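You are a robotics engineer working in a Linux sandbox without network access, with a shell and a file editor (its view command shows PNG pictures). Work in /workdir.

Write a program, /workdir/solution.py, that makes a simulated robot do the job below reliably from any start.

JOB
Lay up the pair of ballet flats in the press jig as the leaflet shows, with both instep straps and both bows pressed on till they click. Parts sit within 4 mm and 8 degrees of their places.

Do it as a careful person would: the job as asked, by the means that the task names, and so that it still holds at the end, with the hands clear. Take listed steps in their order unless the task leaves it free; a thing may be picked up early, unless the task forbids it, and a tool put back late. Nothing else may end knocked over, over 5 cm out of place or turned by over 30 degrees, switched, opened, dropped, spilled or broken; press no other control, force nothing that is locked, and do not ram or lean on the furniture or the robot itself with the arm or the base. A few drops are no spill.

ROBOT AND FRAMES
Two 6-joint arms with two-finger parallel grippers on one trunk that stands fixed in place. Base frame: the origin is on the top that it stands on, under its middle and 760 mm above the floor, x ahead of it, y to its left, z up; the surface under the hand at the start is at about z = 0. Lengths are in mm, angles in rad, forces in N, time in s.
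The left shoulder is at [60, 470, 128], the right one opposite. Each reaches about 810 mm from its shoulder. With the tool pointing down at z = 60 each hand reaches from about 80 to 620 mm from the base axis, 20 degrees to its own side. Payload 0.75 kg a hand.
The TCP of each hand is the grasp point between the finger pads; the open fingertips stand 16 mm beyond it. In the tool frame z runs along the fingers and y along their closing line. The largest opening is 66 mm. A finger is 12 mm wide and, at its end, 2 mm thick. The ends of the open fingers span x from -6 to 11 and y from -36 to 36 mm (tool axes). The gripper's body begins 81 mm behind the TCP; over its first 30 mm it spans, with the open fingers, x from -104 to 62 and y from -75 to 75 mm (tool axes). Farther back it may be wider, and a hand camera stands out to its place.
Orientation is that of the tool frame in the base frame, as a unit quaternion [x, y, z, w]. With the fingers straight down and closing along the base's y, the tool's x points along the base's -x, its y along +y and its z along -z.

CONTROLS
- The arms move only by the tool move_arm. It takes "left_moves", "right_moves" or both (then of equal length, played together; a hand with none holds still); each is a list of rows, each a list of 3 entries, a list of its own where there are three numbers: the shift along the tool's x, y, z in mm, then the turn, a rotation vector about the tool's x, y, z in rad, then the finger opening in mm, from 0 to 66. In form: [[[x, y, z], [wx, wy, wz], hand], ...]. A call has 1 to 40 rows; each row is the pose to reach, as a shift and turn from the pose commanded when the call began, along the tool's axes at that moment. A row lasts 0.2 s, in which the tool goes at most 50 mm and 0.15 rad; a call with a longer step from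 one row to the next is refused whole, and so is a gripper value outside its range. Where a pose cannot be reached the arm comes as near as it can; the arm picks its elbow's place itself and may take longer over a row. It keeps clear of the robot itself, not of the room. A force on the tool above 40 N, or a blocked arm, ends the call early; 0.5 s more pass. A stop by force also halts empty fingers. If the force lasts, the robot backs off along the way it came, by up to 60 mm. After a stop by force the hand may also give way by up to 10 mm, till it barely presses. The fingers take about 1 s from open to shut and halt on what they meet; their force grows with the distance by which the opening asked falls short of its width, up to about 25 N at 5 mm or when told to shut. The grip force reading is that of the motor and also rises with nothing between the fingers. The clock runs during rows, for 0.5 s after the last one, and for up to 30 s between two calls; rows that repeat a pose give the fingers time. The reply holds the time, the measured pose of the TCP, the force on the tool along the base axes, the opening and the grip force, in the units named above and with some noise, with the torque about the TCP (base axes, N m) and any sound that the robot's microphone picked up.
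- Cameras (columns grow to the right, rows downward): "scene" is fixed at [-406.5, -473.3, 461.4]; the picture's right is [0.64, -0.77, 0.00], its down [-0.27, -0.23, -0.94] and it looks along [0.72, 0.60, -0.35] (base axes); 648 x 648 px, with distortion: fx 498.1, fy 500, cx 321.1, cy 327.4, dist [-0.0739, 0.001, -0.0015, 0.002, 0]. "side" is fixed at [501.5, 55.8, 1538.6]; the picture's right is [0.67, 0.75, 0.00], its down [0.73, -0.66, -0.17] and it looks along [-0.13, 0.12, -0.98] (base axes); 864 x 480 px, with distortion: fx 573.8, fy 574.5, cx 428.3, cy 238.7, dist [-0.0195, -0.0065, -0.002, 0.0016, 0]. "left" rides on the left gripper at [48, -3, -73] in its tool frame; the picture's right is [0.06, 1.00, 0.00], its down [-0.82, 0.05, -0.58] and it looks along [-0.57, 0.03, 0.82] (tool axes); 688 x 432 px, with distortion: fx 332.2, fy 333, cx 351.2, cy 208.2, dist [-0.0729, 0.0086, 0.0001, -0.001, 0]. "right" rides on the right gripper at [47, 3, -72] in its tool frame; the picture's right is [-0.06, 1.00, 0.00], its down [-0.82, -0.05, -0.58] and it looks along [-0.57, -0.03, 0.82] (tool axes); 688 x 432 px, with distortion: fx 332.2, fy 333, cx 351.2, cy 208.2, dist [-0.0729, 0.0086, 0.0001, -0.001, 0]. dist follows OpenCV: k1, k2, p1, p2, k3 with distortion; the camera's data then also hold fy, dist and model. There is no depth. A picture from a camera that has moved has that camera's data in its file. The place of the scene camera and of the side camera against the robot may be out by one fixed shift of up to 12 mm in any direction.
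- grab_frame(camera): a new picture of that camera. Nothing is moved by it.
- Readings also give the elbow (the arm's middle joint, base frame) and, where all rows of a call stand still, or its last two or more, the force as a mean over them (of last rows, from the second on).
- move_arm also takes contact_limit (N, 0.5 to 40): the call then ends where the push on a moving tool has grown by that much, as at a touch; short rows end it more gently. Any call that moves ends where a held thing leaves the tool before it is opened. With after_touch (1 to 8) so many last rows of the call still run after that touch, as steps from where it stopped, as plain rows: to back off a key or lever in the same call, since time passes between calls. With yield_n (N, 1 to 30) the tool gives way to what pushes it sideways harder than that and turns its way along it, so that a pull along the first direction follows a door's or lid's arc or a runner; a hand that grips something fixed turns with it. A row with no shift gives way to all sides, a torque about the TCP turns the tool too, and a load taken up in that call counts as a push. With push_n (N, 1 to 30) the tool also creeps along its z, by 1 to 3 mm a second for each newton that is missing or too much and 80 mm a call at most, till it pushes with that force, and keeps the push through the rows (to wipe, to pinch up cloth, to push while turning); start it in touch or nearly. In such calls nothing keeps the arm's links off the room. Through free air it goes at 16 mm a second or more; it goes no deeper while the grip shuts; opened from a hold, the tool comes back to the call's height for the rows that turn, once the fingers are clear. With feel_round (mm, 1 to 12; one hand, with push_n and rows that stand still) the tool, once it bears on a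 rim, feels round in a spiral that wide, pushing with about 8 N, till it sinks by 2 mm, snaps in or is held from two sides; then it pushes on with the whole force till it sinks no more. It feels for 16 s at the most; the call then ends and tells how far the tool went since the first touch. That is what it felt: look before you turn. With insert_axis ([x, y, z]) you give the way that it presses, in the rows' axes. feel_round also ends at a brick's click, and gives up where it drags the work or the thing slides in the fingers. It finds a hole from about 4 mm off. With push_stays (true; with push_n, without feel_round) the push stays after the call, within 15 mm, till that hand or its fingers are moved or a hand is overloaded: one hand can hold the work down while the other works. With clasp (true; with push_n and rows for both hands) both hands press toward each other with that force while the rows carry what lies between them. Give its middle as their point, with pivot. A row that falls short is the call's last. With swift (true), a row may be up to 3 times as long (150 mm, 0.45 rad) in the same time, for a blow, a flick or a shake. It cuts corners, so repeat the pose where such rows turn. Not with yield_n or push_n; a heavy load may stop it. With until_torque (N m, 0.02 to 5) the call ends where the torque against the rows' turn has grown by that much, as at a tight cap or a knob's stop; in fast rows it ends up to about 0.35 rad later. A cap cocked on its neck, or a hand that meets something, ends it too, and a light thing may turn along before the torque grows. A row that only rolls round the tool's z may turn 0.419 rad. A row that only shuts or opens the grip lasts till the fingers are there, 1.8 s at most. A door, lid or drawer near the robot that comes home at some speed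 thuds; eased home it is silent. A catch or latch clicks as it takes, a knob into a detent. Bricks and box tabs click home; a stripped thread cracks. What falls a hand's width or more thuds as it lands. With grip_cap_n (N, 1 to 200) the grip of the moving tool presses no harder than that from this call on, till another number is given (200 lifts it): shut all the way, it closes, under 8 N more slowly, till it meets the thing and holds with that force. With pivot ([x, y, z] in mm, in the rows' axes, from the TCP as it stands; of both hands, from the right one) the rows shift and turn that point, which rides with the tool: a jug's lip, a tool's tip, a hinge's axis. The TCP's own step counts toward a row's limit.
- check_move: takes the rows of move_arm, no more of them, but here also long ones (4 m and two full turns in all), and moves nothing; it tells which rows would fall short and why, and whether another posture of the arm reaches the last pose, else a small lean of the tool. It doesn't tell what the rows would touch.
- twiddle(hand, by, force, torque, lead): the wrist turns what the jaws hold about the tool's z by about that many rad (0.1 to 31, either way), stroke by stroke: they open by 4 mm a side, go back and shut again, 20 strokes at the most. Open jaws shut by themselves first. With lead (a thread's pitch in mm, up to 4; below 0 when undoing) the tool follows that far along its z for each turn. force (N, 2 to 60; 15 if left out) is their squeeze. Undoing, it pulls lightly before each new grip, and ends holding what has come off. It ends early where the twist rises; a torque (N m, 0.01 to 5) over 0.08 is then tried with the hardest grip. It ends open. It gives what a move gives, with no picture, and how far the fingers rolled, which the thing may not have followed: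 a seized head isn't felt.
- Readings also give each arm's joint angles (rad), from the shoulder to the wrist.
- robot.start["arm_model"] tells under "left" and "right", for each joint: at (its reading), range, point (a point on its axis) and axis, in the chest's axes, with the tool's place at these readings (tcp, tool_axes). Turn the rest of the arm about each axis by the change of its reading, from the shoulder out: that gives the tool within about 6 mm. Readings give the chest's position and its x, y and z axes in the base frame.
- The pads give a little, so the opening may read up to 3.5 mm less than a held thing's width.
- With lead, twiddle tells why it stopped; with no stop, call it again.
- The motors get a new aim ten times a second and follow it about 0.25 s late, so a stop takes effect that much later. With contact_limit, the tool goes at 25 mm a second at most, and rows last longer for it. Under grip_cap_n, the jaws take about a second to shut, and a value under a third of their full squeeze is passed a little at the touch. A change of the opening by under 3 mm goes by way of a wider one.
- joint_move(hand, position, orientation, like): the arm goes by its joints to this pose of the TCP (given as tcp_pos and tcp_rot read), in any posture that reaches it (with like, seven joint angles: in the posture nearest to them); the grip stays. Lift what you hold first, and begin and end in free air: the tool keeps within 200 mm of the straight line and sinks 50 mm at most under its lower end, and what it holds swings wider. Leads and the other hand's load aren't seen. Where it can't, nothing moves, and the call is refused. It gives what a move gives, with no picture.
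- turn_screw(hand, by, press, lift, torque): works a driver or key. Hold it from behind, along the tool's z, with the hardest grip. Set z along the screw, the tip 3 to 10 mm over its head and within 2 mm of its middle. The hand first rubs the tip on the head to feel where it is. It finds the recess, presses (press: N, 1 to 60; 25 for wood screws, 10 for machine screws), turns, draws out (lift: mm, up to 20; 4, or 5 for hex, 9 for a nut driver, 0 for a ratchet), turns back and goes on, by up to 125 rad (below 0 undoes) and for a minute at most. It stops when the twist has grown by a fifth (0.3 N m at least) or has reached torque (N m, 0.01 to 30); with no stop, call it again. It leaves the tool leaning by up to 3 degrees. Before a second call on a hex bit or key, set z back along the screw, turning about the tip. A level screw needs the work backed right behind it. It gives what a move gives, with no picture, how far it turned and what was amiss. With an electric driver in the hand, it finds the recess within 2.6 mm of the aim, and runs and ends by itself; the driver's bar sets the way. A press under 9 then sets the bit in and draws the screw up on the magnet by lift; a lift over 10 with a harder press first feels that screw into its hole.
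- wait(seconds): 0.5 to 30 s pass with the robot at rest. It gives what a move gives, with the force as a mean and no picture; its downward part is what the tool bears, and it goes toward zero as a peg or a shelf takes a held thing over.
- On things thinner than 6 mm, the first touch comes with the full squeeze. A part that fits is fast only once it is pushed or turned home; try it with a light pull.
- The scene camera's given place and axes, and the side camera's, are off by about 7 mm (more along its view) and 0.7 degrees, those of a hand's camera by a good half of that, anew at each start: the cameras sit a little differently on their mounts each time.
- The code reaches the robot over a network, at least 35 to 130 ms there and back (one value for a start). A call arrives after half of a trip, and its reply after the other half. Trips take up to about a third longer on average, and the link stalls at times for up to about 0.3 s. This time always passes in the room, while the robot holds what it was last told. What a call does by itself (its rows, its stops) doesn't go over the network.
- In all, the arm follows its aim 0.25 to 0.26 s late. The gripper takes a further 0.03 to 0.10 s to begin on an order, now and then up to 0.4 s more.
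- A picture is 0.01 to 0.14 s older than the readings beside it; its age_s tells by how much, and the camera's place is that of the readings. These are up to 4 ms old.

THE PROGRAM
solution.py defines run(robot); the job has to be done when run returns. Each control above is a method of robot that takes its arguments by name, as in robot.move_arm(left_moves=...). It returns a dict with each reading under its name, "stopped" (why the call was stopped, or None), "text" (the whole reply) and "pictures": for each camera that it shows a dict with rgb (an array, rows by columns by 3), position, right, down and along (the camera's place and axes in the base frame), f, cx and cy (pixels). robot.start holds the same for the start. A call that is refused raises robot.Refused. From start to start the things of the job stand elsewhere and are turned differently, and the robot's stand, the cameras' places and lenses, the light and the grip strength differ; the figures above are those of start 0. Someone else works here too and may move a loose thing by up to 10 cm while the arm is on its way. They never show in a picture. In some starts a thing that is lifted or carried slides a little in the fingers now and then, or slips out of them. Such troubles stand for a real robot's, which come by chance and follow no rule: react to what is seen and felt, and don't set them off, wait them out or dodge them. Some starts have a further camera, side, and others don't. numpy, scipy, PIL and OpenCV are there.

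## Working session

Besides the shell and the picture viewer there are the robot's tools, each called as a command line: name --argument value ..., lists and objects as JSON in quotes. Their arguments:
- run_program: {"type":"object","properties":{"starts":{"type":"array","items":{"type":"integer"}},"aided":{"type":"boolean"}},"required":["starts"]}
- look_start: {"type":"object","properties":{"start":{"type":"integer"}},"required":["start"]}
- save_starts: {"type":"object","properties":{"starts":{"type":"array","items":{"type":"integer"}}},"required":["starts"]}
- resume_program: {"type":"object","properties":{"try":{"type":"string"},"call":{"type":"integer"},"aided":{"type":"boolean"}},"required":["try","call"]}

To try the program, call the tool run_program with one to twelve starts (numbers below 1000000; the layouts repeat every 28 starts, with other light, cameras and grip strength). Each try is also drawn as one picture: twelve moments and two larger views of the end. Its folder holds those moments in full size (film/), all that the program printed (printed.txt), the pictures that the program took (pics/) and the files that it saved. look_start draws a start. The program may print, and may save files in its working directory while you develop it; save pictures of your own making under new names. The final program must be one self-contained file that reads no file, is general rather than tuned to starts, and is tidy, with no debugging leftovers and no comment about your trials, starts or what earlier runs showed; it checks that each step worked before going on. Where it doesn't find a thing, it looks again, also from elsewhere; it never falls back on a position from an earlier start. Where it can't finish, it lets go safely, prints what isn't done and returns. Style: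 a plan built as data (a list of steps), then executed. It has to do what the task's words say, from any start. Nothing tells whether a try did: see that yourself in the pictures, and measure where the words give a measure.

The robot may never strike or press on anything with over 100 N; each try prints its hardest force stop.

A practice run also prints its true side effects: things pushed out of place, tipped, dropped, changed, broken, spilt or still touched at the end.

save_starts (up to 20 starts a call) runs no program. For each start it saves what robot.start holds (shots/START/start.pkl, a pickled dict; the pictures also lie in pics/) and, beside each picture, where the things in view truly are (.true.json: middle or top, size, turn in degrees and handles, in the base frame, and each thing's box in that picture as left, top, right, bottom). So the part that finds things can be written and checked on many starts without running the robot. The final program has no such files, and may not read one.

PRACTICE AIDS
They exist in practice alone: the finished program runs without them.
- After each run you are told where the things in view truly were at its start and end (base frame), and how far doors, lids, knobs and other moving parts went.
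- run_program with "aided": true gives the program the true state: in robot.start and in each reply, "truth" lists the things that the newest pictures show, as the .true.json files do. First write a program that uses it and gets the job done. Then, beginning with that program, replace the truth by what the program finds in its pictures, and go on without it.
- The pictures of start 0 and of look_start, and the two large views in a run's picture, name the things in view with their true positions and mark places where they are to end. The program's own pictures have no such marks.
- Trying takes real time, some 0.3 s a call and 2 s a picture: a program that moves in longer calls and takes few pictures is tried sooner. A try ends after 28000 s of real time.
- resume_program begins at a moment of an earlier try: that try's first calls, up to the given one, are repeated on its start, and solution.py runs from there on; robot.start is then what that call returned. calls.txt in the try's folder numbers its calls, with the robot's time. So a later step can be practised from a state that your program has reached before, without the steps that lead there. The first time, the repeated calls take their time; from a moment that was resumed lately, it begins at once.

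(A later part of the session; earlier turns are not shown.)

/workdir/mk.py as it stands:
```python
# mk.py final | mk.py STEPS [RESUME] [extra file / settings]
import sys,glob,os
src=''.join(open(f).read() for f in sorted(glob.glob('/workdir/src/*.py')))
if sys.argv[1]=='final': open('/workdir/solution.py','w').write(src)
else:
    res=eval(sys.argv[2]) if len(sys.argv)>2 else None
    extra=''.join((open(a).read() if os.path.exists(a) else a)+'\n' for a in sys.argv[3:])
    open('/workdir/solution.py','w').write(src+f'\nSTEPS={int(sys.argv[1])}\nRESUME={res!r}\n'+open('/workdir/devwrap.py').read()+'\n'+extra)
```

```bash
cd /workdir && cat src/k_grips.py src/z_plan.py devwrap.py
```

```text
# ---------------------------------------------------------------- where parts go and how they are held

# For each kind: what it lies on, its place there for the left shoe, and the height below which no fingertip can go.
Seat = collections.namedtuple("Seat", "base x y z stop")
SEATS = {
    "heel": Seat("jig", HEEL_X, NEST[1], 10.0, 15.5),
    "sole": Seat("jig", *NEST, 18.0, 18.0),
    "shank": Seat("sole", SHANK_X, -0.2, 3.2, 7.0),
    "cushion": Seat("sole", CUSHION_X, -0.4, 3.2, 7.0),
    "insole": Seat("sole", 0, 0, 7.0, 13.2),
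    "gel": Seat("insole", GEL_X, 0, 0, 2.7),
    "upper": Seat("sole", 0, 0, 9.7, 14.0),
    "strap": Seat("upper", *LEDGES, LEDGE_TOP, 10.0),
    "bow": Seat("upper", *STUD, STUD_TOP, 22.0),
}
COVERS = {"sole": ("heel",), "insole": ("shank", "cushion"), "upper": ("sole", "insole", "gel")}
SNAPPING = ("strap", "bow")

# Where the fingertips go on a left part, how high they may be at most, the turn of their closing line from the part's
# y, the width that they meet, and by how much they open beyond it. The first grip of each kind is for laying it in; the
# others only serve to fetch it.
Grip = collections.namedtuple("Grip", "x y z top turn width gape", defaults=(12,))
GRIPS = {
    "heel": [Grip(7, 0, 1.8, 5.5, 0, 45.6), Grip(0, 0, 1.0, 5.5, np.pi / 2, 49.6)],
    "sole": [Grip(-25, 1.8, 2.6, 5.5, 0.03, 50.4), Grip(-62, 0, 2.6, 5.5, 0, 51.0), Grip(72, -2.2, 2.6, 5.5, -0.06, 59.0)],
    "shank": [Grip(0, 0, -1.5, 1, 0, 11.4), Grip(0, 0, -2, 1, np.pi / 2, 54)],
    "cushion": [Grip(0, 0, -1.6, 2.5, 0, 33.6), Grip(0, 0, -2, 2.5, np.pi / 2, 41.9)],
    "insole": [Grip(-25, 1.8, -2.2, 1.5, 0.03, 43.1), Grip(-62, 0, -2.2, 1.5, 0, 44.3), Grip(66, -1.8, -2.2, 1.5, -0.05, 56.5)],
    "gel": [Grip(0, 0, 0.3, 4, 0, 23.1), Grip(0, 0, 0, 4, np.pi / 2, 28.9)],
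    "upper": [Grip(-34, 1.3, 10.0, 22, 0.02, 42.2), Grip(-62, 0, 10.0, 28, 0, 44.3), Grip(66, -1.8, 2.0, 6, -0.05, 56.0)],
    "strap": [Grip(0, 0, 4.0, 12, 0, 54.8), Grip(0, 0, 22, 27, np.pi / 2, 11.8)],
    "bow": [Grip(0, 0, 1.5, 6, 0, 36.3), Grip(0, 0, 1.0, 6, np.pi / 2, 10.6)],
}
# A part that has toppled about its y is turned up about the line between the fingers, which lies this high in it.
AXLE_HEIGHT = {"sole": 6.5, "insole": 1.2, "upper": 10.0, "strap": 6.0, "bow": 4.4}
TILTS = np.radians([0, 8, -8, 16, -16, 26, -26])
FETCHING_TILTS = np.radians([0, 8, -8, 16, -16, 26, -26, 36, -36, 50, -42])
Hold = collections.namedtuple("Hold", "cost arm grip tool")


def place_of(kind, side):
    """Where a part belongs, in the frame of what it lies on."""
    seat = SEATS[kind]
    return flat(seat.x, seat.y * side, seat.z)


def toppled_grip(thing, grip):
    """What becomes of a grip when the part has toppled; one on its side is held by the wall that is uppermost."""
    if thing.topple in ON_SIDE:
        wall = thing.points[np.abs(thing.points[:, 0] - grip.x) < 8]
        _, y, z = wall[wall[:, 2] > wall[:, 2].max() - 10].T
        return Grip(grip.x, thing.side * (y.min() + y.max()) / 2, z.max() - 10, z.max() - 6, 0, np.ptp(y), 16)
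    x, y, z = carry(lie_of(thing.kind, thing.side, thing.topple), (grip.x, grip.y * thing.side, AXLE_HEIGHT[thing.kind]))
    return grip._replace(x=x, y=y * thing.side, z=z - 4.2, top=z, turn=-grip.turn)


def grips_of(thing):
    grips = GRIPS[thing.kind]
    return [toppled_grip(thing, grip) for grip in grips if grip.turn < 1] if thing.topple else grips


def tool_on_part(thing, grip, flip, tilt):
    """The tool's pose in the part's frame."""
    return down(grip.x, grip.y * thing.side, grip.z + 5 * abs(np.sin(tilt)), grip.turn * thing.side + flip, tilt) @ pose(-FINGERTIP)


def neighbours(world, thing, T):
    return [other for other in world.things if other is not thing and not other.holder and gap(other.pose, T) < 330]


def free_grip(world, thing, grip, tool):
    """A grip and its tool, moved up as far as what lies under the fingertips makes needful; narrower, if that is a ledge."""
    T = thing.pose @ tool
    tips = [(x, y * (grip.width / 2 + out), 0) for out in (1.5, 4, 7.5) for x in (-4, 0, 4) for y in (1, -1)]
    tips = carry(T @ pose(FINGERTIP), tips)
    lifts = np.maximum(ground(neighbours(world, thing, T), tips) + 0.2 - tips[:, 2], 0).reshape(3, -1).max(1)
    grip = grip._replace(z=grip.z + lifts.max() * thing.pose[2, 2], gape=6.5 if lifts[2] < lifts[1] - 1 else grip.gape)
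    return grip, inv(thing.pose) @ raised(T, lifts.max())


def holds_of(arms, thing, grips, tilts):
    """The ways in which the arms could take hold of a thing where it lies, the cheapest first."""
    holds = []
    for wanted, flip, tilt in itertools.product(grips, (0, np.pi), tilts):
        grip, tool = free_grip(arms[0].world, thing, wanted, tool_on_part(thing, wanted, flip, tilt))
        cost = 3 * (abs(tilt) + np.pi - lean(thing.pose @ tool)) + 5 * max(grip.z - grip.top, 0)
        cost += min(grip.z - wanted.z, 3) ** 2 / 4 + 4 * (abs(grip.x) > 40) + 4 * thing.failed_grips.count((grip.x, grip.turn))
        holds += [Hold(cost + pose_cost(arm, thing, thing.pose @ tool, grip.width + grip.gape), arm, grip, tool) for arm in arms]
    return sorted((hold for hold in holds if hold.cost < np.inf), key=lambda hold: hold.cost)


def pose_cost(arm, thing, T, opening, among_things=True):
    """How awkward a pose of the tool is: near the end of the arm's range, or close to other things."""
    world, hand = arm.world, arm.hand
    q, above = world.joints(hand, T), world.joints(hand, raised(T, 40))
    if not (arm.allows(q, 0.03) and arm.allows(above, 0.03)) or room_among([], placed(T, BODY_BALLS)) < 2:
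        return np.inf
    fingers = finger_balls(min(opening, WIDE_OPEN))
    room = min(room_for_arm(world, hand, posture, fingers) for posture in (q, above))
    if room < 4:
        return np.inf
    cost = (max(30 - room, 0) / 12) ** 2 + max(1.1 - q[2], 0) ** 2 * 6 + max(q[2] - 2.5, 0) * 2
    cost += max(abs(q[3]) - 1.2, 0) * 3 + max(0.7 - q[4], 0) * 6
    if among_things:
        near = neighbours(world, thing, T)
        cost += 1.5 * clash(near, placed(T, fingers[fingers[:, 2] < 10])) + 20 * clash(near, placed(T, BODY_BALLS + [0, 0, 0, 3]))
    return cost


def ways_to_lie(thing, hold):
    """How a held thing can be set down on a target, each with a cost; a toppled one as far turned up as can be."""
    if not thing.topple:
        return [(0, flat(0, 0, 0, turn)) for turn in ((0, np.pi) if thing.kind in SAME_TURNED_ROUND else (0,))]
    whole, ways = abs(sum(thing.topple)), []
    most_short = whole * 0.42 if thing.kind in HANDED else whole - 75
    for short, way in itertools.product(np.arange(0, most_short, 4), (1, -1)[:whole // 90]):
        lie = resting(thing.points, way * (short / whole - 1) * np.array(thing.topple))
        if room_among([], placed(lie @ hold.tool, BODY_BALLS)) > 2.5:
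            ways.append((short / 3, lie))
    return ways[:12:4] or [(whole / 3 + 5, np.eye(4))]


def come_to_rest(thing):
    """The thing as it will lie once it has rolled onto its nearest face."""
    part = thing.on_nearest_face()
    return Thing(part.kind, part.side, flat(*thing.middle[:2], 0, heading(part.pose)), part.topple)


def best_transfer(holds, thing, target, among_things=False):
    """The cheapest of these holds for bringing a thing to a target, and how the thing then lies on that."""
    options = []
    for hold in holds:
        for extra, lie in ways_to_lie(thing, hold):
            T = lie @ hold.tool
            cost = hold.cost + extra + pose_cost(hold.arm, thing, target @ T, hold.grip.width + hold.grip.gape, among_things)
            if cost < np.inf:
                options.append((hold._replace(cost=cost + 0.8 * (T[0, 0] > 0)), lie))
    return min(options, key=lambda option: option[0].cost, default=None)


def misfit(thing, T, target):
    """For a thing at T: how far its corners lie from their places in plan, and how high above them."""
    corners = load_balls(thing, T) - load_balls(thing, target)
    return np.linalg.norm(corners[:, :2], axis=1).max(), corners[:, 2].max()


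def free_spots(arms, thing):
    """Poses on the bench that these arms reach and where a thing has room, each with a cost; the cheapest first."""
    world, (x, y, yaw) = arms[0].world, np.mgrid[70:451:20, -600:601:20, -2:2.1:2 / 3].reshape(3, -1)
    half = max(thing.size[0] / 2 - 35, 0)
    line = (x + 1j * y + np.exp(1j * yaw) * np.linspace(-half, half, 5)[:, None]).ravel()
    points = np.c_[line.real, line.imag, np.full(len(line), 5.0)]
    distances = [thing_distance(other, points) for other in world.things if other is not thing]
    distances += [np.linalg.norm(points[:, :2] - around[:2], axis=1) - 70 for around in world.lost.values()]
    distances += [cell_distance(world, points)] + [base_distance(hand, points) - 20 for hand in HANDS]
    room = np.min(distances, axis=0).reshape(5, -1).min(0)
    reach = np.array([np.hypot(x - shoulder(arm.hand)[0], y - shoulder(arm.hand)[1]) for arm in arms])
    cost = np.maximum(90 - room, 0) / 10 + reach.max(0) / 100 + 0.1 * np.abs(yaw)
    fitting = np.flatnonzero((room > 44) & (reach.min(0) > 220) & (reach.max(0) < 570))
    return [(cost[k], flat(x[k], y[k], 0, yaw[k])) for k in fitting[np.argsort(cost[fitting])]]


def best_relay(holds, thing, layers):
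    """One of these holds, and a pose on a free spot to which it brings a thing so that one of the layers reaches it."""
    options = []
    for arm in {hold.arm.hand: hold.arm for hold in holds}.values():
        own = sorted((hold for hold in holds if hold.arm is arm), key=lambda hold: hold.cost + ways_to_lie(thing, hold)[0][0])[:6]
        spots = free_spots([arm] if arm in layers or thing.topple else [arm, layers[0]], thing)
        for cost, spot in spots[:20] + spots[20::len(spots) // 20 + 1]:
            choice = best_transfer(own, thing, spot, True)
            if choice:
                options.append((cost + choice[0].cost, choice[0], spot @ choice[1]))
    if not options:
        raise Mishap(f"the {thing.kind} cannot be fetched from where it lies")
    return min(options, key=lambda option: option[0])[1:]


# ---------------------------------------------------------------- the plan

LEAFLET_ORDER = ("heel", "sole", "shank", "cushion", "insole", "gel", "upper", "strap", "bow")
PLAN = ([Step("survey"), Step("locate", "jig"), Step("locate", "leaflet")]
        + [Step("lay", kind, side) for kind in LEAFLET_ORDER for side in (1, -1)]
        + [Step("check", kind, side) for side in (-1, 1) for kind in ("upper", "strap", "bow")])
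MOST_TRIES = 12


def told(step):
    return " ".join(filter(None, (step.action, {1: "left", -1: "right"}.get(step.side), step.kind)))


def carry_out(worker, plan):
    """Works through the steps, each with more slack for every new try, and returns those that are not done."""
    todo, tries = list(plan), collections.Counter()
    while todo and tries[todo[0]] < MOST_TRIES:
        step = todo[0]
        try:
            todo[:1] = getattr(worker, step.action)(step, slack=0.2 * tries[step])
        except Exception as mishap:
            print(f"{told(step)}: {mishap}")
            worker.recover()
            tries[step] += 3 * isinstance(mishap, NotFound)
        tries[step] += 1
    return todo


def run(robot):
    worker = Worker(robot)
    left = carry_out(worker, PLAN) + carry_out(worker, [Step("withdraw")])
    print("Not done: " + "; ".join(map(told, left)) if left else "Both shoes are laid up.")


# ================= dev only
import pickle, time, os, sys, traceback
np.set_printoptions(precision=2, suppress=True, linewidth=220)
NAMES = {'low heel': 'heel', 'steel shank': 'shank', 'forefoot cushion': 'cushion', 'gel heel pad': 'gel', 'instep strap': 'strap', 'white bow': 'bow'}
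class Spy:
    def __init__(s, robot):
        s.robot, s.start, s.Refused, s.log, s.n, s.truth, s.sight, s.npic = robot, robot.start, robot.Refused, [], 0, None, None, 0
        s.worker, s.step, s.dropped = None, None, {}
        s.dice = np.random.default_rng(int(abs(robot.start['left_tcp_pos'][0] * 1000 + robot.start['right_tcp_pos'][1] * 10)) + globals().get('SEED', 0))
    def __getattr__(s, name):
        if name.startswith('__'): raise AttributeError(name)
        def call(**kw):
            s.flush()
            s.n += 1
            try: r = getattr(s.robot, name)(**kw)
            except s.Refused as e:
                s.log.append((name, kw, str(e))); print('   REFUSED', s.n, name, e); raise
            if r.get('truth'): s.truth = r['truth']
            if name == 'grab_frame' and 'heard' in r['text']: print('   !! heard in picture', s.n)
            c = dict(r)
            if name == 'grab_frame':
                s.npic += 1
                c['pictures'] = {k: dict(v, rgb=cv2.imencode('.jpg', v['rgb'][..., ::-1], [1, 97, cv2.IMWRITE_JPEG_SAMPLING_FACTOR, cv2.IMWRITE_JPEG_SAMPLING_FACTOR_444])[1]) for k, v in r['pictures'].items()}
            else:
                extra = [l for l in r['text'].split('\n') if not l.startswith(('left_', 'right_', 'chest', 'clock', 'left joints', 'right joints', 'truth', 'stops so far'))]
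                if extra or r['stopped']: print('   !!', s.n, name, extra or r['stopped'])
            s.log.append((name, kw, c))
            return r
        return call
    def flush(s):
        if s.sight is not None:
            S, n, tag = s.sight; s.sight = None
            print(f'   pic{n} c{s.n} {tag} ' + ' '.join(f"{t.kind}{'*' if t is S.load else ''}:{f.quality:.2f}/{f.count}/{f.surprise:.0f}/{f.jump:.0f}" for t, f in S.fits.items()))
            if DRAW: RECORDS.append(record(S, n, tag, s))
            if DRAW: cv2.imwrite(f'o{n:03d}.jpg', overlay_of(S, f'{n} {tag}'), [1, 90])
RECORDS = []
def record(S, n, tag, spy):
    items = []
    for t in S.things:
        if S.share_shown(t) > 0.02:
            f = S.fits.get(t); items.append(dict(kind=t.kind, side=t.side, topple=t.topple, T=S.expected(t), q=f.quality if f else 0, n=f.count if f else 0, held=bool(t.holder), sur=getattr(f, 'surprise', 99), covered=t.covered))
    return dict(n=n, call=spy.n, tag=tag, cast=S.cast, mount=S.world.mounts[S.hand], opening=S.opening, items=items, camera=S.camera)
def overlay_of(S, txt):
    im = np.ascontiguousarray(np.clip(S.picture.rgb[..., ::-1], 0, 255).astype(np.uint8))
    for t, f in S.fits.items():
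        if f.count:
            for u in S.picture.pixels(carry(f.pose, f.marks.points))[::2]:
                cv2.circle(im, (int(u[0] * 8), int(u[1] * 8)), 5, (0, 255, 255) if t is S.load else (0, 255, 0), -1, cv2.LINE_AA, 3)
    im = cv2.rotate(im, cv2.ROTATE_180); cv2.putText(im, txt, (5, 20), 0, 0.6, (0, 255, 255), 2); return im
DRAW = True
VERBOSE = True
_look, _send, _open = Worker.look, Arm.send, Arm.set_opening
def look(self, arm, *a, **k):
    S = _look(self, arm, *a, **k); S.load = arm.load; S.cast = self.casts[arm.hand]; S.opening = arm.width; self.robot.sight = (S, self.robot.npic, sys._getframe(1).f_code.co_name + '<' + sys._getframe(2).f_code.co_name); return S
def send(self, q):
    try: _send(self, q)
    finally:
        if VERBOSE and sys._getframe(1).f_code.co_name in ('lower', 'rise'):
            T = self.tool; want = self.world.tool(self.hand, q)
            print(f'     c{self.robot.n} {self.hand[0]} {sys._getframe(1).f_code.co_name:6s} tip', carry(T, FINGERTIP).round(1), 'off', (T[:3, 3] - want[:3, 3]).round(1), 'dq', ((self.q - q) * 1000).round().astype(int), f'F{self.push:.0f} w{self.width:.1f}')
def opening(self, w):
    T0 = self.tool; _open(self, w)
    if VERBOSE: print(f'     c{self.robot.n} open {w:.0f} -> {self.width:.1f} moved', (self.tool[:3, 3] - T0[:3, 3]).round(1), f'F{self.push:.0f}')
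_lose = World.lose
def lose(self, thing, around): print('   LOST', thing.kind, np.round(around)); _lose(self, thing, around)
def tell(t): return f'{t.kind}{t.side:+d} top{t.topple} {carry(t.pose, (0, 0, t.size[2] / 2)).round(1)} yaw {np.degrees(heading(t.pose)):.0f} lean {np.degrees(lean(t.pose)):.0f} q{t.quality:.2f}'
def truth_near(w, kind, p):
    c = [e for k, e in true_things(w.robot.truth) if k == kind]
    if not c or p is None: return ''
    e = min(c, key=lambda e: np.hypot(*(np.array(e['centre'][:2]) - p[:2])))
    return f"TRUE {e['centre']} {e['yaw'] + 90} tilt {e['tilt']}"
_search = Worker.search
def search(self, kind, side):
    n = self.robot.npic; had = list(self.known(kind)); t0 = time.process_time()
    try: return _search(self, kind, side)
    finally:
        self.robot.flush(); new = [t for t in self.known(kind) if t not in had]
        print('   SEARCH', kind, self.robot.npic - n, f'views cpu {time.process_time() - t0:.0f}:', *map(tell, new), truth_near(self, kind, new[0].pose[:3, 3] if new else self.world.lost.get(kind)))
_strays = strays
def strays(sights, kind, side, within):
    out = _strays(sights, kind, side, within)
    if out: print('     strays', len(sights), *[tell(t) + ';' for t in out[:4]])
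    return out
_relay = Worker.relay
def relay(self, thing, target): print('   RELAY', tell(thing)); _relay(self, thing, target)
_pick = Worker.pick
def pick(self, thing, hold):
    print('     hold', hold.arm.hand, f'cost {hold.cost:.1f}', np.round(hold.grip, 1).tolist(), 'lean %.0f' % np.degrees(np.pi - lean(thing.pose @ hold.tool)))
    w = self; d = w.robot.dice; hold.arm.doom = None
    if d.random() < (DROPS.get(thing.kind, 0) if isinstance(DROPS, dict) else DROPS) and getattr(w.robot, 'dropped', {}).get(w.robot.step, 0) < DROPS_A_STEP: hold.arm.doom = d.choice(DROP_AT)
    _pick(self, thing, hold)
World.lose, Worker.search, Worker.relay, Worker.pick = lose, search, relay, pick
DROPS, DROPS_A_STEP, DROP_AT = 0, 1, ['lift', 'lift', 'way', 'way', 'over']
def drop(arm, how):
    d = arm.robot.dice; arm.doom = None
    arm.robot.dropped = dict(getattr(arm.robot, 'dropped', {})); arm.robot.dropped[arm.robot.step] = arm.robot.dropped.get(arm.robot.step, 0) + 1
    T = arm.tool @ pose(FINGERTIP) @ pose(rotation=rot_y(d.normal() * (0.25 if arm.load.size[0] < 100 else 0.06))) @ pose(-FINGERTIP)
    q = arm.within_reach(T)
    if q is not None: _send(arm, q)
    print('   DROP', arm.load.kind, how, carry(arm.tool, FINGERTIP).round())
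    _open(arm, arm.width + 6); _open(arm, 0)
    raise Mishap('dropped on purpose')
_rise, _travel, _line_up = Arm.rise, Arm.travel, Worker.line_up
def rise(self, by):
    _rise(self, by)
    if self.load and getattr(self, 'doom', None) == 'lift': drop(self, 'lift')
def travel(self, goal):
    if self.load and getattr(self, 'doom', None) == 'way':
        T0, T1 = self.tool, self.world.tool(self.hand, goal); u = self.robot.dice.uniform(0.2, 1)
        T = self.world.tool(self.hand, self.q + u * (goal - self.q)); self.doom = None
        self.go_near(raised(T, max(0, 85 - T[2, 3]))); drop(self, 'way')
    _travel(self, goal)
def line_up(self, arm, aim, from_afar):
    _line_up(self, arm, aim, from_afar)
    if getattr(arm, 'doom', None) == 'over': drop(arm, 'over')
Arm.rise, Arm.travel, Worker.line_up = rise, travel, line_up
_appr = Arm.approach
def approach(self, T, *a, **k):
    _appr(self, T, *a, **k)
    if VERBOSE: print(f'     c{self.robot.n} approach off', (self.tool[:3, 3] - T[:3, 3]).round(1), 'yaw %.1f' % (1000 * wrap(heading(self.tool) - heading(T))), 'trim', (self.trims[self.backwards, JOINTS] * 1000).round().astype(int), f'F{self.push:.0f}')
_sits = Worker.sits
def sits(self, thing, aim, slack, arm=None):
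    n = self.robot.npic; r = _sits(self, thing, aim, slack, arm); self.robot.flush()
    print('   sits', thing.kind, r, self.robot.npic - n, '%.1f %.1f' % misfit(thing, thing.pose, aim.turned_to(thing).target), truth_near(self, thing.kind, thing.pose[:3, 3])); return r
Worker.sits = sits
Worker.look, Arm.send, Arm.set_opening, Arm.approach = look, send, opening, approach
def true_things(truth):
    out = []
    for t in truth or []:
        n = t['name']; k = NAMES.get(n) or n.split()[-1]
        out.append((k, t))
    return out
def show_truth(w, kind, side):
    t = w.laid.get((kind, side))
    if t is None or not w.robot.truth: return
    c = [e for k, e in true_things(w.robot.truth) if k == kind]
    if c:
        e = min(c, key=lambda e: np.hypot(*(np.array(e['centre'][:2]) - t.pose[:2, 3])))
        print('   TRUE', kind, e['centre'], 'yaw', e['yaw'], 'tilt', e.get('tilt'), e.get('foot_top_z'), 'est', t.pose[:3, 3].round(1), '%.1f %.1f' % (np.degrees(heading(t.pose)), np.degrees(lean(t.pose))))
def dump(w):
    spy = w.robot
    w.robot = None
    for a in w.arms.values(): a.robot = None
    b = {'worker': {k: v for k, v in w.__dict__.items() if k not in ('world', 'arms', 'laid')},
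         'world': {k: v for k, v in w.world.__dict__.items() if k != 'things'}, 'things': [t.__dict__ for t in w.world.things],
         'laid': {k: w.world.things.index(t) for k, t in w.laid.items() if t in w.world.things},
         'arms': {h: {k: v for k, v in a.__dict__.items() if k not in ('world', 'load', 'hold')} for h, a in w.arms.items()}, 'n': spy.n, 'npic': spy.npic}
    b = pickle.dumps(b)
    w.robot = spy
    for a in w.arms.values(): a.robot = spy
    return b
def restore(w, b):
    b = pickle.loads(b); spy = w.robot
    w.__dict__.update(b['worker']); w.world.__dict__.update(b['world']); w.world.things = []
    for d in b['things']:
        t = Thing(d['kind'], d['side'], d['pose']); t.__dict__.update(d); w.world.things.append(t)
    w.laid = {k: w.world.things[i] for k, i in b['laid'].items()}
    for h, a in w.arms.items(): a.__dict__.update(b['arms'][h]); a.robot = spy
    if not hasattr(w, 'v2'):
        for t in w.world.things:
            if t.kind == 'tray' and t.pose[1, 3] < 0 and abs(heading(t.pose)) < 1.5:
                _, sl = w.world.slot(t), np.zeros((6, len(w.world.covariance))); sl[:, w.world.slot(t)] = adjoint(flat(0, 0, 0, np.pi)); w.world.change_frame(t, t.pose @ flat(0, 0, 0, np.pi), sl, None)
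    w.robot = spy; spy.n, spy.npic = b['n'], b['npic']
SNAPS = {}
T0 = time.time()
def wrap_step(name):
    inner = getattr(Worker, name)
    def outer(w, step, slack):
        spy = w.robot; spy.flush()
        key = (step.kind, step.side) if name == 'lay' else tuple(step)
        if key not in SNAPS and name != 'survey': SNAPS[key] = dump(w)
        if spy.step != key: print(f"STEP {step.kind if name == 'lay' else name + ':' + step.kind} {step.side} call {spy.n} real {time.time() - T0:.0f} cpu {time.process_time():.0f}")
        spy.step = key
        out = inner(w, step, slack); spy.flush()
        if name == 'survey': print('STOCK', *[f'{t.kind}({t.pose[0,3]:.0f},{t.pose[1,3]:.0f})q{t.quality:.2f}' for t in w.world.things])
        if name == 'lay' and step not in out: show_truth(w, step.kind, step.side)
        if out and out != [step]: print('   THEN', '; '.join(map(told, out)))
        return out
    setattr(Worker, name, outer)
for name in ('survey', 'locate', 'lay', 'check', 'withdraw'): wrap_step(name)
def run(robot):
    spy = Spy(robot)
    if RESUME: spy.start = pickle.load(open(f'/workdir/runs/{RESUME[0]}/calls.pkl', 'rb'))['start']
    w = Worker(spy); w.v2 = True; plan = PLAN if STEPS >= 18 else PLAN[:STEPS + 3]
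    try:
        if RESUME:
            restore(w, pickle.load(open(f'/workdir/runs/{RESUME[0]}/snaps.pkl', 'rb'))[RESUME[1]])
            plan = plan[PLAN.index(Step(*(('lay',) + RESUME[1])[-3:])):]
            spy.log = [None] * spy.n
        if 'experiment' in globals():
            if not RESUME: carry_out(w, PLAN[:3])
            plan = experiment(w) or []
        left = carry_out(w, plan) + carry_out(w, [Step('withdraw')])
        if left: print('NOT DONE', '; '.join(map(told, left)))
        print(f'END call {spy.n} real {time.time() - T0:.0f} cpu {time.process_time():.0f}')
    except Exception:
        print(traceback.format_exc())
    finally:
        spy.flush()
        pickle.dump(SNAPS, open('snaps.pkl', 'wb')); pickle.dump(RECORDS, open('records.pkl', 'wb'))
        pickle.dump(dict(start=dict(spy.start, pictures={h: dict(spy.start['pictures'][h], rgb=None) for h in HANDS}), log=spy.log), open('calls.pkl', 'wb'))
_print = print
_out = open('log.txt', 'w', buffering=1)
def print(*a, **k):
    _print(*a, **k, file=_out)
    e = sys.exc_info()[1]
    if e is not None and not isinstance(e, Mishap) and sys._getframe(1).f_code.co_name == 'carry_out': _print(traceback.format_exc(), file=_out)
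```

```bash
cd /workdir && cat src/l_worker.py
```

```text
# ---------------------------------------------------------------- the work

HOVER = 15.0
PRESS_TRIES = [(0, 0), (0, 0), (1.2, 0), (-1.2, 0), (0, 1.1), (0, -1.1), (2.3, 0), (-2.3, 0), (1.3, 1.3), (-1.3, -1.3),
               (1.3, -1.3), (-1.3, 1.3)]
BENCH = Thing("bench", 1, pose())

# The action names a method of the worker; that makes one try and returns the steps that are to take this one's place.
Step = collections.namedtuple("Step", "action kind side", defaults=("", 0))


class Aim(collections.namedtuple("Aim", "base place stop")):
    """A place in the frame of another thing, and the height there below which no fingertip can go."""

    @property
    def target(self):
        return self.base.pose @ self.place

    def tool(self, load):
        T = self.target @ inv(load.pose)
        tips = carry(inv(self.base.pose) @ T, FINGERTIP + [[-5, 0, 0], [5, 0, 0]])
        return raised(T, max(self.stop + 0.4 - tips[:, 2].min(), 0))

    def turned_to(self, thing):
        """The same aim turned half round, if the thing is the same either way and lies nearer to that."""
        turned = thing.kind in SAME_TURNED_ROUND and (inv(self.target) @ thing.pose)[0, 0] < 0
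        return self._replace(place=self.place @ flat(0, 0, 0, np.pi * turned))

    def miss(self, arm):
        return misfit(arm.load, arm.tool @ arm.load.pose, self.target)[0]


class Worker:
    def __init__(self, robot):
        self.robot, self.world, self.dice = robot, World(), np.random.default_rng(1)
        self.arms = {hand: Arm(robot, self.world, hand) for hand in HANDS}
        self.casts, self.laid, self.phantoms = {}, {}, collections.defaultdict(list)
        self.bow_upside_down, self.work_disturbed = False, False

    def known(self, kind):
        return [thing for thing in self.world.all_of(kind) if thing not in self.laid.values()]

    def use(self, arm):
        """Gets the other arm out of the way."""
        for other in self.arms.values():
            if other is not arm:
                other.park()
        return arm

    # ------------------------------------------------------------ looking

    def look(self, arm, but=()):
        """Takes a picture, and with the known things in it makes sure of where the hand is."""
        picture = Picture(arm.picture(), self.casts[arm.hand])
        sight = Sight(self.world, arm.hand, arm.q, picture, arm.width, self.dice)
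        sight.follow_all(but)
        return sight

    def look_round(self, arm):
        """Takes pictures all round an arm's base and of the middle of the bench, and finds the camera's mount."""
        side, shots = SIDE[arm.hand], []
        views = [down(*shoulder(arm.hand)[:2] + 190 * np.array([np.cos(b), np.sin(b)]), 325, b, -0.21)
                 for b in np.radians([-35, -70, -105, 0, 35, 70, 105]) * side]
        views[3:3] = [down(230, 130 * side, 200, -0.44 * side), down(310, 190 * side, 170, -1.4 * side)]
        for T in views:
            arm.go_near(T)
            shots.append((arm.picture(), arm.q, arm.width))
        arm.set_opening(30)
        shots.append((arm.picture(), arm.q, arm.width))
        arm.set_opening(WIDE_OPEN)
        self.casts[arm.hand] = cast = np.median([unit(Picture.bench_colour(data["rgb"])) for data, _, _ in shots], 0)
        fingers = [(Picture(data, cast), Marks.of_fingers(opening)) for data, _, opening in (shots[5], shots[-1])]
        self.world.mounts[arm.hand] = fit_mount(fingers, arm.given_mount)
        return [Sight(self.world, arm.hand, q, Picture(data, cast), opening, self.dice) for data, q, opening in shots[:-1]]

    def view_of(self, arm, point, height):
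        out = point[:2] - shoulder(arm.hand)[:2]
        distance = np.linalg.norm(out)
        r = np.clip(distance - 0.3 * height + 25, 170, 640 - 0.65 * height)
        tilt = np.clip(np.arctan2(distance - r + 48, height + 73) - 0.32, -0.3, 0.3)
        return down(*shoulder(arm.hand)[:2] + out * r / distance, height, np.arctan2(out[1], out[0]), tilt)

    def nearest_arm(self, point):
        return self.arms["left" if point[1] > 0 else "right"]

    def search_views(self, side, around):
        """Ever more views of the bench: first round a place where a thing was, then of all that the arms can reach."""
        if around is not None:
            arm = self.nearest_arm(around)
            yield arm, self.view_of(arm, around, 240)
            for angle in np.arange(4) * np.pi / 2:
                yield arm, self.view_of(arm, around + 85 * np.array([np.cos(angle), np.sin(angle), 0]), 170)
        for hand in HANDS[::side]:
            for radius, bearings in ((500, range(-100, 61, 20)), (270, range(105, -106, -35))):
                for b in np.radians(bearings) * SIDE[hand]:
                    point = shoulder(hand) + radius * np.array([np.cos(b), np.sin(b), 0]) + self.dice.uniform(-30, 30, 3)
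                    yield self.arms[hand], self.view_of(self.arms[hand], point, 180)

    def look_closely(self, arm, thing, yaw, but=()):
        """Looks at a thing from above, towards this yaw, and drawn back so that all of it shows."""
        size = thing.size.max()
        middle = carry(thing.pose, (0, 0, thing.size[2] / 3))
        self.use(arm).go_near(down(*middle + [0, 0, 61 + 0.3 * size], yaw) @ pose((10 + 0.25 * size, 0, 0)))
        return self.look(arm, but)

    def looks_round(self, arm, thing, but=()):
        """Close sights of a thing from ever more sides."""
        out = thing.pose[:2, 3] - shoulder(arm.hand)[:2]
        bearing = np.arctan2(out[1], out[0])
        first = np.sign(wrap(heading(arm.tool) + np.pi - bearing)) or 1
        for turn in (0.7, -0.7, 1.7, -1.7, 0):
            with contextlib.suppress(Mishap):
                yield self.look_closely(arm, thing, bearing + first * turn, but)

    def confirm(self, guess):
        """Looks closely at what may be a stray part, and adds it to the world if it is one."""
        def near(points):
            return np.linalg.norm(points[:, :2] - guess.pose[:2, 3], axis=1) < 15 + 0.2 * guess.size.max()

        sights = list(itertools.islice(self.looks_round(self.nearest_arm(guess.pose[:3, 3]), guess), 3))
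        found = strays(sights, guess.kind, guess.side, near) if sights else []
        if not found or found[0].quality < 0.8 * LOOKS[guess.kind].quality:
            return False
        adopt(sights, found[0])
        return True

    def loose(self, kind, side):
        return [thing for thing in self.known(kind) if thing.side == side or kind not in HANDED]

    def is_missing(self, kind, side):
        if kind in SEATS and kind not in HANDED:
            return len(self.world.all_of(kind)) < 2
        return not self.loose(kind, side)

    def search(self, kind, side):
        dismissed = list(self.phantoms[kind])
        for arm, T in self.search_views(side, self.world.lost.get(kind)):
            with contextlib.suppress(Mishap):
                self.use(arm).go_near(T)
                sight = self.look(arm)
                if kind not in SEATS:
                    discover([sight], kind)
                for guess in strays([sight], kind, side, on_work_area)[:2] if kind in SEATS else ():
                    if guess.quality > 0.65 * LOOKS[kind].quality and all(gap(guess.pose, T) > 15 for T in dismissed):
                        if self.confirm(guess):
                            break
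                        dismissed.append(guess.pose)
            if not self.is_missing(kind, side):
                self.world.lost.pop(kind, None)
                return

    def find(self, kind, side):
        """A thing of this kind that is not laid yet: the one already at work on, else the one farthest to this side."""
        for thing in self.loose(kind, side):
            if len(thing.failed_grips) > 2:
                self.phantoms[kind].append(thing.pose)
                self.world.lose(thing, thing.pose[:3, 3])
        if self.is_missing(kind, side):
            self.search(kind, side)
        if not self.loose(kind, side):
            self.phantoms[kind].clear()
            for thing in self.known(kind):
                self.world.forget(thing)
            raise NotFound(f"no {kind} is to be seen")
        return max(self.loose(kind, side), key=lambda thing: (thing.handled, thing.pose[1, 3] * side))

    def sits(self, thing, aim, slack, arm=None):
        """Whether a part is seen to sit in its place; what seems amiss is looked at from further sides."""
        aim, seen = aim.turned_to(thing), 0
        for sight in self.looks_round(arm or self.nearest_arm(aim.target[:3, 3]), thing, [thing]):
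            seen += sight.follow(thing, SLID)
            across, high = misfit(thing, thing.pose, aim.target)
            if seen >= 2 and across < 2.2 + slack and high < 2.0 + slack:
                return True
        if not seen:
            self.world.lose(thing, thing.pose[:3, 3])
        return False

    # ------------------------------------------------------------ picking up and putting down

    def pick(self, thing, hold):
        arm, grip, size = self.use(hold.arm), hold.grip, thing.size[0]
        over = max(thing.size[2] - grip.z, 0) + HOVER - 3
        arm.go_near(drawn_back(thing.pose @ hold.tool, 45 + 0.3 * size) @ pose((10 + 0.25 * size, 0, 0)))
        seen = self.look(arm, [thing]).follow(thing, SLID, SHIFTED)
        if seen:
            arm.approach(drawn_back(thing.pose @ hold.tool, over), from_afar=True)
            seen = self.look(arm, [thing]).follow(thing, SLID)
        if not seen:
            self.world.lose(thing, thing.pose[:3, 3])
            raise Mishap(f"the {thing.kind} is not where it was")
        arm.set_opening(grip.width + grip.gape)
        for turn in range(5):
            if misfit(thing, drawn_back(arm.tool, -over) @ inv(hold.tool), thing.pose)[0] < 1.2 + 0.15 * turn:
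                break
            arm.approach(drawn_back(thing.pose @ hold.tool, over))
        thing.handled, thing.relayed = True, False
        self.grasp(thing, hold)
        self.world.take(arm.hand, arm.q, thing)
        arm.load, arm.hold, arm.held_width = thing, hold, arm.width
        self.centre_between_fingers(thing, hold)
        arm.rise(40)
        if thing.kind in LARGE_KINDS:
            self.look_with_load(arm)

    def grasp(self, thing, hold):
        """Comes down round a thing and shuts the fingers; a thin one is taken with the tips on what lies under it."""
        arm, grip, T = hold.arm, hold.grip, thing.pose @ hold.tool
        self.come_down(arm, drawn_back(T, 0.8 if grip.top - grip.z > 2.45 else -2.2))
        if arm.tool[2, 3] - T[2, 3] > 5:
            trouble = "the fingers do not get down round"
        else:
            arm.set_opening(0)
            trouble = None if -4.5 < arm.width - grip.width < 2.5 else f"the fingers shut to {arm.width:.0f} mm on"
        if trouble or self.world.clicked:
            self.world.loosen(thing, SLID)
            thing.failed_grips.append((grip.x, grip.turn))
            arm.set_opening(max(grip.width + grip.gape, arm.width + 6))
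            raise Mishap(f"{trouble or 'there is no need to lift'} the {thing.kind}")

    @staticmethod
    def come_down(arm, T):
        """Lowers the fingers till their height is right, or till they touch."""
        extra, free = 0.0, arm.push
        for _ in range(4):
            arm.lower(drawn_back(T, extra))
            miss = arm.tool[2, 3] - T[2, 3]
            if miss < 0.7 or arm.push > free + 5:
                break
            extra -= miss

    def centre_between_fingers(self, thing, hold):
        across = int(hold.grip.turn > 1)
        squeezed, held = spread(0.4, 0.3, 0.015, 0.05), spread(50, 50, 1, 0.015)
        squeezed[1 - across], held[1 - across], held[3 + across] = 2.0, 0.4, 0.02
        self.world.loosen(thing, squeezed)
        self.world.pin(thing, inv(hold.tool), held)

    def look_with_load(self, arm):
        if not arm.holds_load:
            raise Mishap(f"the {arm.load.kind} slipped out of the fingers")
        sight = self.look(arm)
        if not sight.follow(arm.load, SLID, SWUNG):
            raise Mishap(f"the {arm.load.kind} does not show in the fingers")
        return sight

    def bring_near(self, arm, aim):
        arm.go_near(raised(aim.tool(arm.load), 70) @ pose((25, 0, 0)))
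        fit = self.look_with_load(arm).fits.get(aim.base)
        if fit and fit.count > 50 and fit.quality < 0.3:
            self.work_disturbed = True
            raise Mishap(f"the {aim.base.kind} is not where it was")

    def line_up(self, arm, aim, from_afar):
        """Brings the load exactly above its aim."""
        arm.approach(raised(aim.tool(arm.load), HOVER), from_afar)
        self.look_with_load(arm)
        for turn in range(7):
            if aim.miss(arm) < 0.45 + 0.07 * turn:
                break
            arm.approach(raised(aim.tool(arm.load), HOVER))

    def put(self, arm, aim):
        """Brings the load down onto its aim, and sees that it has got there."""
        self.bring_near(arm, aim)
        for attempt in range(5):
            self.line_up(arm, aim, attempt == 0)
            arm.lower(aim.tool(arm.load))
            self.look_with_load(arm)
            if aim.miss(arm) < 1.2 + 0.3 * attempt:
                return
            arm.rise(HOVER + 10)
        raise Mishap(f"the {arm.load.kind} does not come to its place")

    def press_on(self, arm, aim):
        """Presses the load onto its aim till it clicks; where it does not, tries again a little to the side."""
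        self.bring_near(arm, aim)
        for attempt, (x, y) in enumerate(PRESS_TRIES):
            beside = aim._replace(place=aim.place @ flat(x, y))
            self.line_up(arm, beside, attempt == 0)
            T = beside.tool(arm.load)
            for depth in range(0, 17, 2):
                arm.lower(raised(T, -depth))
                if self.world.clicked or arm.push > 17:
                    break
            if not self.world.clicked:
                self.work_disturbed = True
                arm.wait(1.0)
                arm.lower(raised(T, 2))
                arm.wait(0.5)
            if self.world.clicked:
                return
            arm.rise(HOVER + 10)
        self.bow_upside_down = arm.load.kind == "bow" and not self.world.clicked
        raise Mishap(f"the {arm.load.kind} does not click")

    def release(self, arm, target):
        """Lets go of the load, which should come to rest at the target's height, and backs off upwards."""
        thing, arm.load = arm.load, None
        self.world.leave(arm.hand, arm.q, thing)
        thing.pose = raised(thing.pose, target[2, 3] - thing.pose[2, 3])
        self.world.loosen(thing, spread(0.8, 0.6, 0.02, 0.02))
        arm.set_opening(arm.width + 11)
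        self.back_off(arm)

    @staticmethod
    def back_off(arm):
        arm.rise(35)
        if arm.width < WIDE_OPEN - 3:
            arm.set_opening(WIDE_OPEN)

    def relay(self, thing, target):
        """Sets a thing down, as upright as can be, on a free spot from which an arm can bring it to its target."""
        arms, tool = list(self.arms.values()), tool_on_part(thing, GRIPS[thing.kind][0], 0, 0)
        layers = sorted(arms, key=lambda arm: pose_cost(arm, thing, target @ tool, 0, False))
        layers = layers[:1] + [arm for arm in layers[1:] if pose_cost(arm, thing, target @ tool, 0, False) < 5]
        hold, spot = best_relay(holds_of(arms, thing, grips_of(thing), FETCHING_TILTS), thing, layers)
        self.pick(thing, hold)
        self.put(hold.arm, Aim(BENCH, spot, 0))
        self.release(hold.arm, spot)
        if thing.topple and thing.kind in HANDED:
            self.world.lose(thing, spot[:3, 3])
        elif thing.topple:
            self.world.forget(thing)
            thing = come_to_rest(thing)
            self.world.add(hold.arm.hand, hold.arm.q, thing, spread(3, 0.4, 0.01, 0.05))
        thing.handled = thing.relayed = True

    def transfer(self, thing, hold, aim, slack):
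        arm, snaps = hold.arm, thing.kind in SNAPPING
        self.pick(thing, hold)
        (self.press_on if snaps else self.put)(arm, aim)
        self.release(arm, aim.target)
        if not snaps and not self.sits(thing, aim, slack, arm):
            raise Mishap(f"the {thing.kind} does not sit in its place")

    def set_aside(self, arm):
        """Sets the load down on a free spot; since it may have swung in the fingers, it goes there high up."""
        thing, high = arm.load, 50 + 0.5 * arm.load.size.max()
        spots = sorted(free_spots([arm], thing)[:400], key=lambda entry: entry[0] + gap(entry[1], arm.tool) / 100)[:30]
        spot = min(spots, key=lambda entry: entry[0] + pose_cost(arm, thing, entry[1] @ arm.hold.tool, arm.width))[1]
        thing.pose = inv(arm.hold.tool)
        T = Aim(BENCH, spot, 0).tool(thing)
        arm.rise(40)
        arm.go_near(raised(arm.tool, high - 30))
        arm.go_near(raised(T, high + 20))
        for height in np.linspace(high, 1, 10):
            arm.lower(raised(T, height))
            if arm.push > 14:
                break
        self.release(arm, spot)
        self.world.lose(thing, spot[:3, 3])

    def recover(self):
        """After a mishap: sets aside what is still held, notes what has fallen, and gets the hands clear."""
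        for arm in self.arms.values():
            for last in (False, False, True):
                with contextlib.suppress(Mishap):
                    if arm.load:
                        arm.wait(1.0)
                        if arm.holds_load and not last:
                            self.set_aside(arm)
                            break
                        self.world.lose(arm.load, arm.tool[:3, 3])
                        arm.load = None
                    if not arm.parked:
                        self.back_off(arm)
                    break
        self.work_disturbed |= self.world.clicked

    # ------------------------------------------------------------ the steps

    def aim_of(self, step):
        seat = SEATS[step.kind]
        base = self.laid.get((seat.base, step.side)) or self.find(seat.base, step.side)
        return Aim(base, place_of(step.kind, step.side), seat.stop)

    def cover(self, step, covered):
        for kind in COVERS.get(step.kind, ()):
            self.laid[kind, step.side].covered = covered

    def note_laid(self, step, thing):
        self.cover(step, True)
        self.laid[step.kind, step.side], self.world.clicked = thing, False
        for kind in SNAPPING if step.kind == "upper" else ():
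            if (kind, step.side) in self.laid:
                self.world.seat(self.laid[kind, step.side], thing, place_of(kind, step.side), SEATED)
        return []

    def checks_due(self):
        """Steps that check all laid parts that show, for when something may have shifted the work."""
        self.work_disturbed = False
        return [Step("check", *key) for key, thing in self.laid.items() if not thing.covered]

    def survey(self, step, slack):
        for arm in self.arms.values():
            arm.rise(max(290 - arm.tool[2, 3], 10))
            arm.park()
        take_stock([sight for arm in self.arms.values() for sight in self.look_round(self.use(arm))])
        return []

    def locate(self, step, slack):
        self.find(step.kind, 1)
        return []

    def lay(self, step, slack):
        """Makes one move with a part: into its place if it can go there at once, else to where it can."""
        aim, thing = self.aim_of(step), self.find(step.kind, step.side)
        off = misfit(thing, thing.pose, aim.turned_to(thing).target)[0]
        if self.world.clicked if step.kind in SNAPPING else off < 4 and self.sits(thing, aim, slack):
            return self.note_laid(step, thing)
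        thing = self.find(step.kind, step.side)
        on_work = over(self.world.all_of("jig"), 15)(thing.middle[None])[0]
        if self.work_disturbed and not on_work:
            return self.checks_due() + [step]
        if self.bow_upside_down:
            thing.topple, self.bow_upside_down = thing.topple or UPSIDE_DOWN, False
        self.work_disturbed |= on_work and off > 12
        direct = not thing.topple and not (self.work_disturbed and step.kind in COVERS)
        holds = holds_of(list(self.arms.values()), thing, GRIPS[step.kind][:1], TILTS) if direct else []
        choice = best_transfer(holds, thing, aim.target)
        if not choice or choice[0].cost > (20 if thing.relayed else 10):
            self.relay(thing, aim.target)
            return [step]
        self.transfer(thing, choice[0], aim._replace(place=aim.place @ choice[1]), slack)
        return self.note_laid(step, thing)

    def check(self, step, slack):
        """Has a laid part laid anew if it is clearly out of its place; what has clicked is fast unless it has popped."""
        fast = step.kind in SNAPPING and not self.world.popped
        if fast or self.sits(self.laid[step.kind, step.side], self.aim_of(step), slack + 1.4):
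            return []
        del self.laid[step.kind, step.side]
        self.cover(step, False)
        return [step._replace(action="lay")]

    def withdraw(self, step, slack):
        for arm in self.arms.values():
            arm.park()
        return []
```

```bash
cd /workdir && cp -r src old/src9 && python3 mk.py 18 None "DROPS=0.25" && tail -3 solution.py && cat sm.py pr.py lg.sh && df -h /workdir | tail -1
```

```text
    if e is not None and not isinstance(e, Mishap) and sys._getframe(1).f_code.co_name == 'carry_out': _print(traceback.format_exc(), file=_out)

DROPS=0.25
# sm.py run [width] [most] : the unusual lines of each start's log
import sys,glob,re
W=int(sys.argv[2]) if len(sys.argv)>2 else 170;M=int(sys.argv[3]) if len(sys.argv)>3 else 22
for d in sorted(glob.glob(f'runs/{sys.argv[1]}*')):
    print('==',d[5:]);step='';out=[];sit=None
    for l in open(d+'/log.txt'):
        l=l.rstrip().replace('np.float64','').replace('; the commanded pose is now the measured one','').replace(' (the readings are from after the stop)','')
        if l.startswith('STEP'): step=' '.join(l.split()[1:3])+' c'+l.split()[4];continue
        if l.startswith('   sits'):
            p=l.split()
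            if p[2]=='True' and p[3]=='2' and float(p[4])<1.7 and float(p[5])<1.8: continue
        elif l.startswith('     hold'):
            if float(l.split()[3])<6: continue
        elif l.startswith(('STOCK','     c','   pic','   TRUE','     strays')) or "['heard: snap']" in l and step.startswith(('strap','bow')): continue
        out.append(f' [{step}] '+l.strip()[:W])
    o=[l for k,l in enumerate(out) if l not in out[:k]]
    print('\n'.join(o[:M]))
# pr.py runs... : press attempts
import sys,glob,re
for pat in sys.argv[1:]:
  for d in sorted(glob.glob(f'runs/{pat}*')):
    step='';cur=[];out=[]
    for l in open(d+'/log.txt'):
        if l.startswith('STEP'):
            if cur: out.append(f'{step}: '+' '.join(cur)[:150])
            step=''.join(l.split()[1:3]);cur=[];held=False;continue
        if not step.startswith(('strap','bow')): continue
        if '<line_up' in l: cur.append('|');held=True
        elif 'hold ' in l: held=False;cur.append('L'+l.split()[-1])
        elif ' lower ' in l and held: cur.append(re.search(r'F(-?\d+)',l).group(1))
        elif 'heard' in l: cur.append('<'+l.split('heard: ')[1].split("'")[0]+'>')
        elif ' open ' in l: held=False
    print(d[5:],' ;; '.join(out))
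# lg.sh run from-pattern lines
f=$(ls -d runs/$1* | tail -1)/log.txt
awk -v p="$2" '$0~p{f=1} f' $f | sed -e 's/look_with_load/lwl/; s/np.float64//g; s/the commanded pose is now the measured one//g' | cut -c1-${4:-190} | head -${3:-80}
/dev/vda        252G  7.9G   74G  10% /
```

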